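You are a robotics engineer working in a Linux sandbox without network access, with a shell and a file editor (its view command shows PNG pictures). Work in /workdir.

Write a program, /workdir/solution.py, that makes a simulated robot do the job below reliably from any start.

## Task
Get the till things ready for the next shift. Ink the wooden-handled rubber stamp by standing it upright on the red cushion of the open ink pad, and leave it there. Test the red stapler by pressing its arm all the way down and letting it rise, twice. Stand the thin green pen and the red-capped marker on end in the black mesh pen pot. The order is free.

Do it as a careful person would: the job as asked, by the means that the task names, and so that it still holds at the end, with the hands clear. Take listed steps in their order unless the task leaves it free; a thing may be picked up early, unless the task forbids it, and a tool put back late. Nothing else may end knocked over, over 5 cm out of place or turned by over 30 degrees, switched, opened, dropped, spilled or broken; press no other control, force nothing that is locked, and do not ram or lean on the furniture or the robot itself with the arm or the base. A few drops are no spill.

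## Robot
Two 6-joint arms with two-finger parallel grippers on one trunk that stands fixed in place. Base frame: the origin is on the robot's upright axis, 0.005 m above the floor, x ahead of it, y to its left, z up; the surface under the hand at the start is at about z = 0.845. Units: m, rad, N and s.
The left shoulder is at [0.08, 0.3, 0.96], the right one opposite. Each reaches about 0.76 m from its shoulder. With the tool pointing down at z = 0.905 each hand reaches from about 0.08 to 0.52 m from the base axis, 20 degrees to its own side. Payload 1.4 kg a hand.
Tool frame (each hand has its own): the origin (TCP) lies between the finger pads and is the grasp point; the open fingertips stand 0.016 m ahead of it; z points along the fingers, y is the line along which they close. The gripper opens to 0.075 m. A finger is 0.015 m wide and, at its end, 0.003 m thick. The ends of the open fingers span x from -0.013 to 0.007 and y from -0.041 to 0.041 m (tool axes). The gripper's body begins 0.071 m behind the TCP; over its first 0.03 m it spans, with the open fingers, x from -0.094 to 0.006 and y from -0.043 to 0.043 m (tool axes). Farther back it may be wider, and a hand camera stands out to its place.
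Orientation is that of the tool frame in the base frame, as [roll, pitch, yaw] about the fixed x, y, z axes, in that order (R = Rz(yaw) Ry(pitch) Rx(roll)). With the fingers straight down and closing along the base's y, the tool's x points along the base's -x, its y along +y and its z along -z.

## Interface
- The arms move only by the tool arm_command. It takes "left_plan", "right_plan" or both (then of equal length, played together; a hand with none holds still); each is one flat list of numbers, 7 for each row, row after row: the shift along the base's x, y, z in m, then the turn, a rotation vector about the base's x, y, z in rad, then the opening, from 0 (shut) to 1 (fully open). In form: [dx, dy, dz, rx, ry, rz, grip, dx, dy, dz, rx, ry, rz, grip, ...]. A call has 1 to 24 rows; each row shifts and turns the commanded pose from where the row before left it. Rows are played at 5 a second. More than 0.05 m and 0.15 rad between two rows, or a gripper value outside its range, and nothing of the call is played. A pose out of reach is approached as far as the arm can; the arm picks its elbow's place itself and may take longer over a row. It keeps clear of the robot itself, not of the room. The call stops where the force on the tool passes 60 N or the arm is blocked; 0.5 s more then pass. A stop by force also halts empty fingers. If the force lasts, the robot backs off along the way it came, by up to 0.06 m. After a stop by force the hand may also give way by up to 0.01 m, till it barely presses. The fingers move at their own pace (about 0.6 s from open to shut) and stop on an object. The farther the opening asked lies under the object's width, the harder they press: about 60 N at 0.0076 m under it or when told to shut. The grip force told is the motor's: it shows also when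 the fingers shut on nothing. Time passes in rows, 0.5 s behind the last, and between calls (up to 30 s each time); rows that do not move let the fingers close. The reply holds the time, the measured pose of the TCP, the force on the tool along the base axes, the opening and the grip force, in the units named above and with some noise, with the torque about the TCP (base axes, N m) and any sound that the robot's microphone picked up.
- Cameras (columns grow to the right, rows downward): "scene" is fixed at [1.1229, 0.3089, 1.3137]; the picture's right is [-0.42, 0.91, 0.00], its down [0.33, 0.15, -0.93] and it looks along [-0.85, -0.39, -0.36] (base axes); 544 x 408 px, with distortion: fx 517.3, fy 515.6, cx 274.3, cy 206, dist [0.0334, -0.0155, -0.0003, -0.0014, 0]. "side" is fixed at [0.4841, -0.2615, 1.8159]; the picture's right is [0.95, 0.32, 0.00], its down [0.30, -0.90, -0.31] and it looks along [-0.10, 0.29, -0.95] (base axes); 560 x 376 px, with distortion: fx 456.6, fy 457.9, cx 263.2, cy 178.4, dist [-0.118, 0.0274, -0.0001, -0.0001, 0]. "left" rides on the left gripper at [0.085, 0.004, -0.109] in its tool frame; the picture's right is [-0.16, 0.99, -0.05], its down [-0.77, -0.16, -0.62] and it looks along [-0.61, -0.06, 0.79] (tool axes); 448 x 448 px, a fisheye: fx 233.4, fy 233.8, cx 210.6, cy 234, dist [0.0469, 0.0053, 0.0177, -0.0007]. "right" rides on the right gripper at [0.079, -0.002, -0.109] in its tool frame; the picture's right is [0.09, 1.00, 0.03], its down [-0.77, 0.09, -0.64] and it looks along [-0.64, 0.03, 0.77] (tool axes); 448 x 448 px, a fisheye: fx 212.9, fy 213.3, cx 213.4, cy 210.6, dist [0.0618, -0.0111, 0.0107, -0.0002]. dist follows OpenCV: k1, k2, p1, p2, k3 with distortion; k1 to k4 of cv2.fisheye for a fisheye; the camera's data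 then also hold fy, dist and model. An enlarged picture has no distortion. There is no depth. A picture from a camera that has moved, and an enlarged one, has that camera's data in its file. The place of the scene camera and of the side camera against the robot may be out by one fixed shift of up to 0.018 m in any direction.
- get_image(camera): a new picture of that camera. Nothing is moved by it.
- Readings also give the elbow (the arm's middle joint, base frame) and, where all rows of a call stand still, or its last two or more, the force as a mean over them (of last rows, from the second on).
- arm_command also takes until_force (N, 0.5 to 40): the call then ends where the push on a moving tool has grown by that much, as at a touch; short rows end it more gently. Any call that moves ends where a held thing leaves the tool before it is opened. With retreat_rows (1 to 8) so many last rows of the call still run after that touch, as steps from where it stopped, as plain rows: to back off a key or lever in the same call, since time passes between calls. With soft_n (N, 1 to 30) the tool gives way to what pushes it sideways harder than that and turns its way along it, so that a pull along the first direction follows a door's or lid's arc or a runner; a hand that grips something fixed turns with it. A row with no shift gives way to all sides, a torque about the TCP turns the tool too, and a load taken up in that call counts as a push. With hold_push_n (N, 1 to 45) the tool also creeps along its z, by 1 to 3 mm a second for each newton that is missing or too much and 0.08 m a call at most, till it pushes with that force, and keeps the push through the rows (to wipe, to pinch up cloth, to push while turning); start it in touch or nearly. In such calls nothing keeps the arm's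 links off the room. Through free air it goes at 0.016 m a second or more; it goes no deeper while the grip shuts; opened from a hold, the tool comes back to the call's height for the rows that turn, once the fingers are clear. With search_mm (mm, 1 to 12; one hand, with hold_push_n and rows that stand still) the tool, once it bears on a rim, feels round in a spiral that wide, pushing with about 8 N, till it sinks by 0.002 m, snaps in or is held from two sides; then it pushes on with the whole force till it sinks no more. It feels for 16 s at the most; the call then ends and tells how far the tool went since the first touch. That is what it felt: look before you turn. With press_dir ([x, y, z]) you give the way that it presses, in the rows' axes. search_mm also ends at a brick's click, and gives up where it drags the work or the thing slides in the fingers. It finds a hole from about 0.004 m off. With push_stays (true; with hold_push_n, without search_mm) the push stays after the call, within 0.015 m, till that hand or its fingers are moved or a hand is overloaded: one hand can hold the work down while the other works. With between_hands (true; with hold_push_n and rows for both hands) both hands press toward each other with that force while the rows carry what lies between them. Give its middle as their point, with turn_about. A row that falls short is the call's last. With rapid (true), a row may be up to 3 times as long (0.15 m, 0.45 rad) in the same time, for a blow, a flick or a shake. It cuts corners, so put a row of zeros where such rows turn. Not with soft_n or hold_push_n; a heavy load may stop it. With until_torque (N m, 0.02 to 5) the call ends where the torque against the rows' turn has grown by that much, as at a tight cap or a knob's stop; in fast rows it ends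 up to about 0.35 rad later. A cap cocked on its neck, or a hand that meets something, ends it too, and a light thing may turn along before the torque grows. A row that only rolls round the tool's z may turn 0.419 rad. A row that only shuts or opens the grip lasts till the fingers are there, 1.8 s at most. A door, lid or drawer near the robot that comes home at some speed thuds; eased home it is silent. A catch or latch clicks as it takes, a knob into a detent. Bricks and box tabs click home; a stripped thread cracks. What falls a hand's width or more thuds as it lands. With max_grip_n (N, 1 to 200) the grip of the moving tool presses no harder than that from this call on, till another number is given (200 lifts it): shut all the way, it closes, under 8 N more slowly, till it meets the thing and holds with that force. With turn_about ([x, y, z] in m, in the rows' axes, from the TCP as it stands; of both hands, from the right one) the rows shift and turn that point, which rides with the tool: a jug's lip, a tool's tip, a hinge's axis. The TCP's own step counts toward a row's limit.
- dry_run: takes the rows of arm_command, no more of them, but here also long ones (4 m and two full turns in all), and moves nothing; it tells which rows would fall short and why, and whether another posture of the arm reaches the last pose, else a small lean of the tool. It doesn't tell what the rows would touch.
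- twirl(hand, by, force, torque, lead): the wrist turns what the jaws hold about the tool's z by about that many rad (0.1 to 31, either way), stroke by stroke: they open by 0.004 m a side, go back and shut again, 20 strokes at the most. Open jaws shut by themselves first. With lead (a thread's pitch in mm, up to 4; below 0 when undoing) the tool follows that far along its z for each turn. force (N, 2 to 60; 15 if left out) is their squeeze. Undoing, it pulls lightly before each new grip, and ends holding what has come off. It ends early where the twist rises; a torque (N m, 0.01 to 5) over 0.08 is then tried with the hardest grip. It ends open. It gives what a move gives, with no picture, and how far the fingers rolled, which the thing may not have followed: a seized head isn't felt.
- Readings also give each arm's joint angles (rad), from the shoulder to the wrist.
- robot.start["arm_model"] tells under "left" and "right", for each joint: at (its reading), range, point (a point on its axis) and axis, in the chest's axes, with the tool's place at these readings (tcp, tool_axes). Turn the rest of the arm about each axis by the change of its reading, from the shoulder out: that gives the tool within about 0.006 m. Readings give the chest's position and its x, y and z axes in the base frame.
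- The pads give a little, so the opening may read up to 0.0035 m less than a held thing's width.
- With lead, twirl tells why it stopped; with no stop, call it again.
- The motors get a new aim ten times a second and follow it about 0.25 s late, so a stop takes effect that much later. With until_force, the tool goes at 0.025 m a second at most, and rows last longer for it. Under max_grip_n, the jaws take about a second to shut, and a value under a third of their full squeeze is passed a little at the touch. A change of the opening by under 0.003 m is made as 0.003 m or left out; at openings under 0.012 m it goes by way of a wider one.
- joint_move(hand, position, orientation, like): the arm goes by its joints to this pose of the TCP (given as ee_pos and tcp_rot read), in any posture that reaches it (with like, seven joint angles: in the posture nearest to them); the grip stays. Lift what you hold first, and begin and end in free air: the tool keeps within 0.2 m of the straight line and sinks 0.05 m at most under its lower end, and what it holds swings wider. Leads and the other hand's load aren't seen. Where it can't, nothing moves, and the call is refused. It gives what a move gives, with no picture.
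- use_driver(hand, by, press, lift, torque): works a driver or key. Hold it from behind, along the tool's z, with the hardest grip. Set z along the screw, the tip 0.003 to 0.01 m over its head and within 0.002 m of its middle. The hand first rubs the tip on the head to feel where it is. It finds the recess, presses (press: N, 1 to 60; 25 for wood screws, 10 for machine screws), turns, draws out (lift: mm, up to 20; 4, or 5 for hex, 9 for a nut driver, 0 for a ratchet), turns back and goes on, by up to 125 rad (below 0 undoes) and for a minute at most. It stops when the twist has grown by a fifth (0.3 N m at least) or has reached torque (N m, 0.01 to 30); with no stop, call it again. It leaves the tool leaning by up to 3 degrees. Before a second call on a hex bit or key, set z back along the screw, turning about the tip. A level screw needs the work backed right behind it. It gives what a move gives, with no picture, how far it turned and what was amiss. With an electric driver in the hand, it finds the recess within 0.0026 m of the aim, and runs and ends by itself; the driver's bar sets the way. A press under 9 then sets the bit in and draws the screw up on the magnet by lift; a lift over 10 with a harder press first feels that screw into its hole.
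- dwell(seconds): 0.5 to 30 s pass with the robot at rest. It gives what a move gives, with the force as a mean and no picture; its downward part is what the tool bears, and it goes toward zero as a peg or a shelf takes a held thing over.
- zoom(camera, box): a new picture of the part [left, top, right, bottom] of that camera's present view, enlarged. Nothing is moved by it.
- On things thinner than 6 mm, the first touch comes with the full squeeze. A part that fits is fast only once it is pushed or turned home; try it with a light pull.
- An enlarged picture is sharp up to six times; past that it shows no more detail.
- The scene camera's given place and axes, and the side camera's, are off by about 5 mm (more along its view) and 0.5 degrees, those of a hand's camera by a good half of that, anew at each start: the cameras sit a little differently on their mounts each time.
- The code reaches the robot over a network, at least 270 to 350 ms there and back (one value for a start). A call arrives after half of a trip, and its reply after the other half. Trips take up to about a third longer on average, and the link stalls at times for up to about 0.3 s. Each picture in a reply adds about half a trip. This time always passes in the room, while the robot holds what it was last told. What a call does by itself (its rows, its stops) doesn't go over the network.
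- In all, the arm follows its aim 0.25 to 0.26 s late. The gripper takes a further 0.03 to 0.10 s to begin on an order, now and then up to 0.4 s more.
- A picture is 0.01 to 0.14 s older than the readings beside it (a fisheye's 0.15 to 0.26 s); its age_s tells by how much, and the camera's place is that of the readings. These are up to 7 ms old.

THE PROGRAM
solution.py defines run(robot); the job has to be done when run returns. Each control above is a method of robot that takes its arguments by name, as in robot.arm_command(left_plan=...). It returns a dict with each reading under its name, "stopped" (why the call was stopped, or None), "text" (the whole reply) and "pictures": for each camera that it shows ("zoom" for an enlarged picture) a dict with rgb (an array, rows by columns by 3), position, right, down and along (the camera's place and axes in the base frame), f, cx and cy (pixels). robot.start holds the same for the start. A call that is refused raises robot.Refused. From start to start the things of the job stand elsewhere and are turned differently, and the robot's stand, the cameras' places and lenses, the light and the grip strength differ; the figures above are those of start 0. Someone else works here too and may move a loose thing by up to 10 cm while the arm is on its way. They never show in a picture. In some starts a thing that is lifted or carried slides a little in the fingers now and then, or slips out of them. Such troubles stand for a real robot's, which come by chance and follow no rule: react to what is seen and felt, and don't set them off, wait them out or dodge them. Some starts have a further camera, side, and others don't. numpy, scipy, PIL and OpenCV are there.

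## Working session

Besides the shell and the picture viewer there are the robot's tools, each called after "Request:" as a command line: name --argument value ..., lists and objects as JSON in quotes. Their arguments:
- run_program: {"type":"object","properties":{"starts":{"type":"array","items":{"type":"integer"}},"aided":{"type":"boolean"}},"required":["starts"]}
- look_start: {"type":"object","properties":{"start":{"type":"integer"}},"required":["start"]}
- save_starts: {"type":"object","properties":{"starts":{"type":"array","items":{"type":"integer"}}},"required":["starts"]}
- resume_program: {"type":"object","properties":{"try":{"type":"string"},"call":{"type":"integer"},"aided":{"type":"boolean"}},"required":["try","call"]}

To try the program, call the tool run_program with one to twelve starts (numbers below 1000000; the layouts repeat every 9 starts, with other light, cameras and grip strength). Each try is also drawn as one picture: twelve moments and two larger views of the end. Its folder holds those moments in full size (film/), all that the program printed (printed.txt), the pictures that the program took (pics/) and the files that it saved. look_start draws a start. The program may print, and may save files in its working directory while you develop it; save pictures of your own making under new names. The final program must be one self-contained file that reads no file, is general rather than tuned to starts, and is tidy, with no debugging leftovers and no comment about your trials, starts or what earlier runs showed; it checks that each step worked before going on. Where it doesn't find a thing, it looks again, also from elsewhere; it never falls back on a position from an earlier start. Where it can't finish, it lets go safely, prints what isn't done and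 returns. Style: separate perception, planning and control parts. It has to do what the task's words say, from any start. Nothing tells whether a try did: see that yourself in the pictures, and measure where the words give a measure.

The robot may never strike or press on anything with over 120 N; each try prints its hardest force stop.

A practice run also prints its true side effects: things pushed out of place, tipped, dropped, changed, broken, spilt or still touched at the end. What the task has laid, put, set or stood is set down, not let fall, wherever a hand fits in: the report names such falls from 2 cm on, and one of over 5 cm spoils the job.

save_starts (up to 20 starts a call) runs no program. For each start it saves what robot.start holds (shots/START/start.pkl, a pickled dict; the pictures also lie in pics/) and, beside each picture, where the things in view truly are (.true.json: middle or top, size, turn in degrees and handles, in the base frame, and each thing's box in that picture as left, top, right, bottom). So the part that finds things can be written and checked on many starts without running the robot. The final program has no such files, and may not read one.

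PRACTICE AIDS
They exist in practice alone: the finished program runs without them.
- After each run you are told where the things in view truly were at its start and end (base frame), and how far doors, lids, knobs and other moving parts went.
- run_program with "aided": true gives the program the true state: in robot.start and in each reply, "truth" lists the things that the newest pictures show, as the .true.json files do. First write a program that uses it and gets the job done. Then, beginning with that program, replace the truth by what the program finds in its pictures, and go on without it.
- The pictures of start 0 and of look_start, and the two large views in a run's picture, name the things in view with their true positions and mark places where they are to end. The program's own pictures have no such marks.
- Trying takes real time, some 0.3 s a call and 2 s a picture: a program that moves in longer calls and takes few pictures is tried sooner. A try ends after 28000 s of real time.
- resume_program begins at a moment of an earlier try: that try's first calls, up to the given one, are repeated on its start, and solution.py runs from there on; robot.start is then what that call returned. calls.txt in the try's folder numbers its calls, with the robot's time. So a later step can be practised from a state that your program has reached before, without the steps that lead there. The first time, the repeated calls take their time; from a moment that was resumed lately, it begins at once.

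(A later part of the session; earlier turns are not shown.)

```bash
cd /workdir && cat src/i_*.py
```

```text
# ======================================================================================================
# The job
# ======================================================================================================

CHORES = {"stapler": "pressing the stapler twice", "stamp": "standing the stamp on the ink pad",
          "pen": "standing the pen in the pot", "marker": "standing the marker in the pot"}
GOALS = {"stamp": "pad", "pen": "pot", "marker": "pot"}
MOST_TRIES = 10


class Job:
    def __init__(self, robot):
        start = robot.start
        bodies = {side: Body(start, side) for side in SIDES}
        counter = np.mean([start[side + "_ee_pos"][2] for side in SIDES]) - 0.038
        self.belief = Belief(list(start["pictures"]), counter, {side: bodies[side].wrist_axes for side in SIDES})
        self.arms = {side: Arm(robot, side, bodies[side], self.belief) for side in SIDES}
        self.eyes, self.planner = Eyes(robot, self.belief, self.arms), Planner(self.belief, self.arms)
        self.troubles = (Setback, robot.Refused, ValueError, cv2.error)     # the last two: degenerate geometry
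        self.tries = dict.fromkeys(CHORES, 0)
        self.presses = 0

    # ---- getting about and looking

    def travel(self, side, pos, rot):
        arm = self.arms[side]
        if arm.is_at(pos, rot, 0.012):
            return
        postures = self.planner.path(side, pos, rot)
        if postures is None:
            raise Setback(f"no clear way for the {side} hand")
        arm.follow(postures, 0.7 if self.belief.load(side) else 1.0)
        if not arm.is_at(pos, rot, 0.04):
            raise Setback(f"the {side} hand did not arrive")

    def rise(self, side, height, back=0.0):
        pos, rot = self.belief.hand(side)
        self.arms[side].move(*self.planner.near(side, pos + height * UP - back * rot[:, 2], rot), tolerance=0.01)

    def stand_back(self, side, station=PARKED):
        self.travel(side, *self.planner.station(side, *station))
        if self.arms[side].opening < FULL_GAP:
            self.arms[side].grip(FULL_GAP)

    def survey(self):
        """Looks over the whole counter, from further lookouts while something is not found."""
        missing = list(JOB_THINGS)
        for stations in ((NEAR_LOOKOUT, NEAR_LOOKOUT), (PARKED, FAR_LOOKOUT), (FAR_LOOKOUT, PARKED)):
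            for side, station in sorted(zip(SIDES, stations), key=lambda pair: self.arms[pair[0]].pos[2]):
                self.stand_back(side, station)
            views = self.eyes.overview()
            missing = [name for name in missing if not self.eyes.locate(name, views)]
            for side in SIDES:
                self.stand_back(side)
            if not missing:
                break
        for name in missing:
            self.belief.forget(name)
            self.eyes.disturbed.add(name)
        self.planner.note_footprints()

    def follow_up(self, view, name):
        """Tracks a resting thing from a hand's view, or searches for it.  Tells whether its place is known."""
        return self.eyes.track(name, view) > GAINSAID or self.eyes.find(name, self.eyes.overview(name))

    def look(self, side, *but):
        """A view from a hand.  What does not show in it where it was is looked for."""
        view, missed = self.eyes.glance(side, *but)
        for name in missed:
            self.follow_up(view, name)
        return view

    def recheck(self, side, name):
        """Looks at a thing again from where the hand is.  Tells whether it is still about where it was."""
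        before = self.belief.thing(name)
        if not self.follow_up(self.look(side, name), name):
            raise Setback(f"the {name} is out of sight")
        TRACE("recheck", name, before.distance(self.belief.thing(name)))
        return before.distance(self.belief.thing(name)) < 0.012

    def approach(self, plan, name, heights):
        """Comes down over a thing in stages, with a look at each."""
        arm = self.arms[plan.side]
        for height in heights:
            pos, rot = plan.grasp.onto(self.belief.thing(name))
            if height < HOVER:
                arm.move(pos + height * UP, rot)
            else:
                self.travel(plan.side, *self.planner.near(plan.side, pos + height * UP, rot))
            if not self.recheck(plan.side, name):
                raise Mishap(f"the {name} is no longer where it was")
            if arm.opening != plan.grasp.open_gap:
                arm.grip(plan.grasp.open_gap)

    # ---- the stapler

    def test_stapler(self, plan):
        self.approach(plan, "stapler", (0.09, HOVER, 0.015))
        arm = self.arms[plan.side]
        while self.presses < 2:
            stapler = self.belief.thing("stapler")
            short = arm.touch(*plan.grasp.on(stapler), -UP, -0.005)
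            TRACE("stapler touched", short)
            if short > 0.012:
                raise Setback("the fingers met something over the stapler")
            if not arm.press(STAPLER_TRAVEL * stapler.size):
                raise Setback("the stapler's arm did not go all the way down")
            self.presses += 1
            if not self.recheck(plan.side, "stapler"):
                raise Setback("the stapler's arm has not come back to where it was")
        self.rise(plan.side, HOVER)

    # ---- picking up and setting down

    def pick(self, plan, name):
        side, arm, grasp = plan.side, self.arms[plan.side], plan.grasp
        self.approach(plan, name, (0.09, HOVER, 0.024))
        self.eyes.disturbed.add(name)
        short = arm.touch(*grasp.onto(self.belief.thing(name)), -UP, 0.01 if name in PENS else -0.0015)
        TRACE("down at grasp", name, short)
        if short > 0.007:
            raise Setback(f"the fingers met something over the {name}")
        if not self.recheck(side, name):
            raise Setback(f"the {name} has shifted")
        thing = grasp.swung(self.belief.thing(name))
        pos, rot = grasp.on(thing)
        if name in PENS and abs(rot[2, 1]) > 0.07:      # Banked fingers get lower once they are narrower.
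            arm.grip(grasp.width + 0.01)
            arm.touch(pos, rot, -UP, 0.01)
        if grasp.skew:
            arm.grip(0, force=5)
        arm.grip(0)
        TRACE("gripped", name, arm.gap)
        if not (arm.holds and -0.006 < arm.gap - grasp.width < 0.005):
            arm.grip(grasp.open_gap)
            raise Setback(f"the fingers missed the {name}")
        self.eyes.note_grasp(side, thing, pos)
        self.rise(side, 0.028)

    def check_load(self, side, name):
        """Feels whether a thing is still in the fingers, and looks how it sits there.  Tells whether it showed."""
        if not self.arms[side].holds:
            raise Mishap(f"the {name} has slipped from the fingers")
        seen = self.eyes.track(name, self.look(side)) > 0
        TRACE("load", name, seen, self.arms[side].gap, self.planner.present_grasp(side, name).pos)
        return seen

    def carry(self, plan, name):
        """Takes the held thing to just over where it is to go; gives that place and the grasp."""
        side, arm = plan.side, self.arms[plan.side]
        for _ in range(7):
            seen = self.check_load(side, name)
            grasp = self.planner.present_grasp(side, name)
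            place = self.planner.placement(plan, name, grasp)
            if place is None:
                raise Mishap(f"the {name} cannot be put in its place as it is held")
            pos, rot = grasp.on(place)
            over = pos + place.lift, rot
            if arm.is_at(*over, 0.016):
                if not seen:
                    raise Setback(f"the {name} does not show in the fingers")
                arm.move(*over)
                return place, grasp
            far_from_pot = name in PENS and not plan.stopovers and not arm.is_at(*over, 0.14, 0.7)
            self.travel(side, *(self.planner.gate(side, *over) if far_from_pot else over))
            if not (plan.stopovers or far_from_pot):
                self.recheck(side, GOALS[name])
        raise Setback(f"the {name} did not come to rest over its place")

    def set_down(self, plan, name):
        """Carries the held thing to its place, and lets go once it is felt and seen to be there."""
        side, arm = plan.side, self.arms[plan.side]
        for _ in range(3):
            place, grasp = self.carry(plan, name)
            pos, rot = grasp.on(place)
            arm.touch(pos, rot, -unit(place.lift), place.beyond)
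            self.check_load(side, name)
            miss = np.linalg.norm(self.belief.thing(name).pos - place.pos)
            TRACE("down at place", name, arm.error(pos, rot)[0], miss)
            if miss < (0.013 if name == "stamp" else 0.02) and (plan.stopovers or self.recheck(side, GOALS[name])):
                return self.let_go(side, name)
            arm.move(pos + place.lift, rot, tolerance=0.005)
        raise Setback(f"the {name} does not go down in its place")

    def let_go(self, side, name):
        arm, thing, grasp = self.arms[side], self.belief.thing(name), self.planner.present_grasp(side, name)
        arm.grip(arm.gap + 0.007)
        self.eyes.note_release(thing)
        arm.grip(grasp.release_gap)
        self.rise(side, 0.035, back=0.025)

    def seek_refuge(self, side, name):
        """Takes a held thing to just over a free part of the counter, if the arm has such a pose."""
        grasp = self.planner.present_grasp(side, name)
        place = self.planner.placement(Plan(0, side, grasp, self.planner.refuges(side, name)), name, grasp)
        if place:
            pos, rot = grasp.on(place)
            self.travel(side, pos + place.lift, rot)

    def free_hands(self, on_the_spot):
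        """Sets down what a hand still holds, going by touch, and lifts both hands off whatever they are at."""
        for side, arm in self.arms.items():
            name = self.belief.load(side)
            if name and arm.holds:
                if not on_the_spot:
                    self.seek_refuge(side, name)
                arm.touch(*self.belief.hand(side), -UP, 0.15)
                self.let_go(side, name)
            elif name:
                self.belief.forget(name)
                arm.grip(0.015)
            if self.belief.hand(side)[0][2] < self.belief.counter + 0.1:
                self.rise(side, 0.05)

    # ---- the whole

    def is_done(self, name):
        if name == "stapler":
            return self.presses >= 2
        if not self.belief.knows(name, GOALS[name]):
            return False
        thing, goal = self.belief.thing(name), self.belief.thing(GOALS[name])
        return on_cushion(thing, goal) if name == "stamp" else in_pot(thing, goal)

    def take_stock(self):
        """Frees and withdraws the hands, and sees how things stand.  Tells whether that worked."""
        for failures in range(4):
            try:
                self.free_hands(on_the_spot=failures > 1)
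                self.survey()
                return True
            except self.troubles as trouble:
                print(f"Setback in standing back: {trouble}")
        return False

    def attempt(self, name):
        """Takes a chore one step further, or learns that the plan for it does not work."""
        plan = None
        try:
            for needed in (name, GOALS.get(name, name)):
                if not self.belief.knows(needed):
                    raise Setback(f"the {needed} is not to be seen")
            plan = self.planner.press() if name == "stapler" else self.planner.fetch(name)
            if plan is None:
                raise Setback(f"no hand gets at the {name}")
            TRACE("plan", name, plan.cost, plan.side, plan.grasp.pos, plan.grasp.cost, plan.stopovers and "stopover")
            if name == "stapler":
                self.test_stapler(plan)
            else:
                self.pick(plan, name)
                self.set_down(plan, name)
        except self.troubles as trouble:
            print(f"Setback in {CHORES[name]}: {trouble}")
            if plan and not isinstance(trouble, Mishap):
                self.planner.failed[name].append(plan)
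        self.tries[name] += 1 if plan else 4

    def run(self):
        while self.take_stock():
            left = [name for name in CHORES if not self.is_done(name) and self.tries[name] < MOST_TRIES]
            if not left:
                break
            self.attempt(min(left, key=lambda name: self.tries[name] // 4))
        undone = [words for name, words in CHORES.items() if not self.is_done(name)]
        print("Not done: " + "; ".join(undone) + "." if undone else "All done.")


def run(robot):
    Job(robot).run()
```

```bash
cd /workdir && cat src/b_*.py; cat dev/first.sh; cat dev/first.py; cat dev/firstsum.py
```

```text
# ======================================================================================================
# Perception: what the things look like
# ======================================================================================================

def lathe(profile, axis):
    """Points of a solid of revolution; `profile` holds (place along the axis, radius) in mm."""
    angle = np.linspace(0, 2 * np.pi, 36, endpoint=False)
    rings = [np.stack([np.full(36, place), radius * np.cos(angle), radius * np.sin(angle)], 1)
             for place, radius in profile]
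    return np.roll(np.concatenate(rings), axis, axis=1) / 1000


def rounded(half_a, half_b, radius):
    """Points round a rectangle with rounded corners."""
    angle = np.linspace(0, np.pi / 2, 5)
    arc = np.stack([half_a - radius + radius * np.cos(angle), half_b - radius + radius * np.sin(angle)], 1)
    return np.concatenate([arc * sign for sign in itertools.product((1, -1), repeat=2)])


def slab(length, width, corner, levels):
    """Points of a level block; `levels` holds (height, inset), all in mm."""
    return np.concatenate([np.insert(rounded(length / 2 - inset, width / 2 - inset, corner), 2, z, axis=1)
                           for z, inset in levels]) / 1000


def beam(sections):
    """Points of a bar along x; `sections` holds (x, half width, bottom, top, edge radius) in mm."""
    return np.concatenate([np.insert(rounded(half, (top - low) / 2, edge) + [0, (top + low) / 2], 0, x, axis=1)
                           for x, half, low, top, edge in sections]) / 1000


def finger_parts(sections):
    """Both open fingers; `sections` holds (z, x of the straight edge, x of the slanted edge, thickness) in mm."""
    rings = np.array([[(a, 37.5, z), (a, 37.5 + t, z), (b, 37.5, z), (b, 37.5 + t / 2, z)] for z, a, b, t in sections])
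    colours = ["dark"] * (len(rings) - 2) + ["unused"]
    return tuple((colour, rings[k:k + 2].reshape(-1, 3) * [1, sign, 1] / 1000)
                 for sign in (1, -1) for k, colour in enumerate(colours))


@dataclass(frozen=True, eq=False)
class Shape:
    """A kind of thing at its usual size.  Its x axis runs lengthwise, its z axis up."""
    parts: tuple            # (colour, points of a convex piece)
    bulk: tuple             # boxes to keep clear of: (middle, half sizes, corner radius)
    period: float           # turn about z after which it looks the same (0: round)
    size_spread: float      # by how much the size may differ
    rest: float = 0.0       # height of the origin over what it rests on
    see_through: bool = False

    @cached_property
    def points(self):
        return np.concatenate([points for _, points in self.parts])

    @cached_property
    def middle(self):
        return (self.points.min(0) + self.points.max(0)) / 2

    @cached_property
    def radius(self):
        return np.linalg.norm(self.points - self.middle, axis=1).max()


STAPLER_ARM = [(-73, 8, 43.5, 53, 4.5), (-69.5, 15.4, 44, 53.7, 4.8), (-55, 17.8, 40.2, 56, 7.8),
               (-30, 18.6, 38.2, 56.4, 8.3), (0, 18.5, 35, 53.7, 8.3), (30, 18.3, 30, 48.6, 8.3),
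               (65.5, 17.1, 23.6, 40.4, 8.3), (69.5, 10.3, 25, 36.6, 5.7)]

SHAPES = {
    "stamp": Shape(
        parts=(("wood", slab(62, 32, 4.5, [(3.5, 1), (5, 0), (15, 0), (17, 2)])),
               ("wood", lathe([(17, 9.7), (34, 6.8)], 2)),
               ("wood", lathe([(34, 6.8), (43, 9.9)], 2)),
               ("wood", lathe([(43, 9.9), (56, 15), (62, 15.2), (68, 13.2), (73, 9.8), (76.5, 4), (78, 0.5)], 2))),
        bulk=(((0, 0, 0.009), (0.031, 0.016, 0.009), 0.003), ((0, 0, 0.039), (0.015, 0.015, 0.039), 0.015)),
        period=np.pi, size_spread=0.02),
    "pad": Shape(
        parts=(("red", slab(100, 62.2, 1.5, [(14, 0)])),),
        bulk=(((0, 0, 0.008), (0.055, 0.036, 0.008), 0.003), ((0, 0, 0.005), (0.055, 0.108, 0.005), 0.003)),
        period=np.pi, size_spread=0.02),
    "stapler": Shape(
        parts=(("red", beam(STAPLER_ARM[:4])), ("red", beam(STAPLER_ARM[3:5])), ("red", beam(STAPLER_ARM[4:]))),
        bulk=(((-0.03, 0, 0.028), (0.046, 0.019, 0.028), 0.01), ((0.03, 0, 0.024), (0.046, 0.019, 0.024), 0.01)),
        period=2 * np.pi, size_spread=0.06),
    "marker": Shape(
        parts=(("red", lathe([(-67, 7.4), (-65.5, 8.4), (-58.7, 8.4)], 0)),
               ("white", lathe([(-58.7, 8.4), (18.8, 8.4)], 0)),
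               ("red", lathe([(20.8, 9.1), (63, 9.1), (67, 7.8)], 0))),
        bulk=(((0, 0, 0), (0.067, 0.01, 0.009), 0.002),),
        period=2 * np.pi, size_spread=0.04, rest=0.009),
    "pen": Shape(
        parts=(("plain", lathe([(-70.5, 2.2), (-61.6, 2.4)], 0)),
               ("green", lathe([(-61.6, 3.5), (-58.6, 4.7), (19.3, 4.7)], 0)),
               ("plain", lathe([(19.3, 4.7), (52, 4.2), (70.5, 0.6)], 0))),
        bulk=(((0, 0, 0), (0.0705, 0.006, 0.005), 0.002),),
        period=2 * np.pi, size_spread=0.04, rest=0.005),
    "pot": Shape(
        parts=(("black", lathe([(0, 39.5), (9.4, 39.5)], 2)),
               ("black", lathe([(96, 39.6), (97, 39.6)], 2)),
               ("black", lathe([(0, 39.2), (97, 39.2)], 2))),
        bulk=(((0, 0, 0.0505), (0.04, 0.04, 0.0505), 0.04),),
        period=0.0, size_spread=0.04, see_through=True),
    "fingers": Shape(
        parts=finger_parts([(16, 4.4, -0.6, 4), (6.8, 6.9, -11.7, 4), (-11.2, 6.9, -24.5, 7), (-31.2, 6.9, -37, 15),
                            (-60, 6.9, -90, 27)]),
        bulk=(), period=0.0, size_spread=0.001),
}
PENS = ("pen", "marker")
POT_FLOOR, POT_RIM, POT_BORE = 0.004, 0.097, 0.037
CUSHION = 0.014 * UP


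@dataclass(eq=False)
class Thing:
    """A thing with its pose in the base frame."""
    name: str
    pos: np.ndarray
    rot: np.ndarray
    size: float = 1.0

    @property
    def shape(self):
        return SHAPES[self.name]

    @property
    def middle(self):
        return self.place(self.shape.middle)

    @property
    def yaw(self):
        return np.arctan2(self.rot[1, 0], self.rot[0, 0])

    def place(self, body_points):
        return self.pos + self.size * np.asarray(body_points) @ self.rot.T

    def turned(self, twist, pivot):
        return replace(self, pos=pivot + twist @ (self.pos - pivot), rot=twist @ self.rot)

    def distance(self, other):
        """The farthest that any of its points lies from where it is in another pose."""
        return np.linalg.norm(self.place(self.shape.points) - other.place(self.shape.points), axis=1).max()

#!/bin/bash
# first.sh OUT [--side]
cd /workdir; rm -f $1; ls -d runs/02[5-9]_* runs/03*_* runs/01[4589]_* 2>/dev/null | xargs -P2 -n4 python dev/first.py $2 $1; sort -o $1 $1
"""first.py OUT RUN...: the first survey of recorded tries, without the side camera unless --side."""
import sys; sys.path.insert(0,'/workdir/dev')
from replay import *
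import json,time
class First:
    class Refused(Exception): pass
    def __init__(s,d,side):
        f=Fake(d); s.start=f.start; s.arm=[]; s.im={}; s.zooms=[]
        if not side: s.start['pictures'].pop('side',None)
        for i in range(1,len(f.log)):
            n,kw,_=f.log[i]; r=f.reply(i)
            if n=='arm_command':
                if s.im: break
                s.arm.append(r)
            elif n=='get_image': s.im.setdefault(kw['camera'],r)
            else: s.zooms.append((kw,r))
    def arm_command(s,**kw):
        if not s.arm: raise End()
        return s.arm.pop(0)
    def get_image(s,camera): return s.im[camera]
    def zoom(s,camera,box):
        c=[(np.abs(np.subtract(kw['box'],box)).max(),k) for k,(kw,r) in enumerate(s.zooms) if kw['camera']==camera]
        if c and min(c)[0]<40: return s.zooms[min(c)[1]][1]
        return {'pictures':{'zoom':s.im[camera]['pictures'][camera]}}
def truth(s):
    T={}
    for f in glob.glob(f'/workdir/shots/{s%9}/pics/*.true.json'):
        j=json.load(open(f)); j=j if isinstance(j,list) else j.get('things',j)
        for t in j: T[t['name']+('_top' if 'top' in t else '')]=t
    return T
def one(d,g,side=False,verbose=False):
    votes={}; T=truth(int(d.split('start')[1])); g['_Dev'].T=T; tr=g['TRACE']
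    def trace(kind,*a):
        if kind=='guess' and a[0].startswith('close'): votes.setdefault(a[0][5:],[]).append((a[2],a[1]))
        if verbose: tr(kind,*a)
    g['TRACE']=trace; t0=time.process_time()
    job=g['Job'](First(d,side)); keep={}; ov=job.eyes.overview
    job.eyes.overview=lambda *a:keep.setdefault('v',ov(*a))
    try: job.free_hands(False); job.survey()
    except End: pass
    cpu=time.process_time()-t0; B=job.belief; out=[]; bad=[]; errs=[]
    g['TRACE']=lambda *a:None
    for n in g['JOB_THINGS']:
        if not B.knows(n): out.append(n+' MISSING'); continue
        th=B.thing(n); t=T[g['_NAME'][n]]; e=(th.pos-t.get('centre',t.get('top')))[:2]*1000; errs.append(e)
        yaw=g['wrap'](th.yaw-t['yaw']*g['DEG'],th.shape.period or 1e-6)/g['DEG']
        out.append(f"{n[:5]} {max(v for v,_ in votes[n]):.2f} {np.linalg.norm(e):2.0f}"+(f" YAW{yaw:.0f}" if abs(yaw)>5 else ''))
        bad+=[f"{n[:5]}/{v.camera[0]}" for v in keep['v'] if job.eyes.weigh(B.copy(),v,n)<-0.02]
    g['TRACE']=tr; errs=np.array(errs)
    return f"{d[5:]:16s} "+' | '.join(out)+f" | rel {np.linalg.norm(errs-errs.mean(0),axis=1).max():.1f} st {B.size('stapler'):.3f} L{int(d.split('start')[1])%9} cpu {cpu:.0f} bad {len(bad)} {' '.join(bad)}"
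if __name__=='__main__':
    g=space(); a=[x for x in sys.argv[1:] if not x.startswith('--')]
    for d in a[1:]:
        try: line=one(d,g,'--side' in sys.argv,'--v' in sys.argv)
        except Exception as e: line=f'{d} ERROR {e!r}'
        print(line,file=open(a[0],'a') if a[0]!='-' else sys.stdout,flush=True)
    if '--v' in sys.argv: show(g,0,os.environ.get('PAT','.'))
import sys,re,numpy as np
for f in sys.argv[1:]:
    L=open(f).read().splitlines(); V=[];R=[];B=[];C=[]
    for l in L:
        v=[float(x) for x in re.findall(r'(?:pad|stapl|stamp|pot|marke|pen) (-?\d\.\d\d) ',l)]
        if len(v)<6: print(l); continue
        r=float(re.search(r'rel (\S+)',l)[1]); b=int(re.search(r'bad (\d+)',l)[1]); V.append(v);R.append(r);B.append(b);C.append(float(re.search(r'cpu (\S+)',l)[1]))
        if min(v)<0.6 or r>9 or b>2 or 'YAW' in l: print(l)
    print(f,len(L),'votes mean',np.mean(V,0).round(2),'min',np.min(V,0),'rel',np.mean(R).round(1),max(R),'bad',sum(B),'cpu',np.mean(C).round())
```

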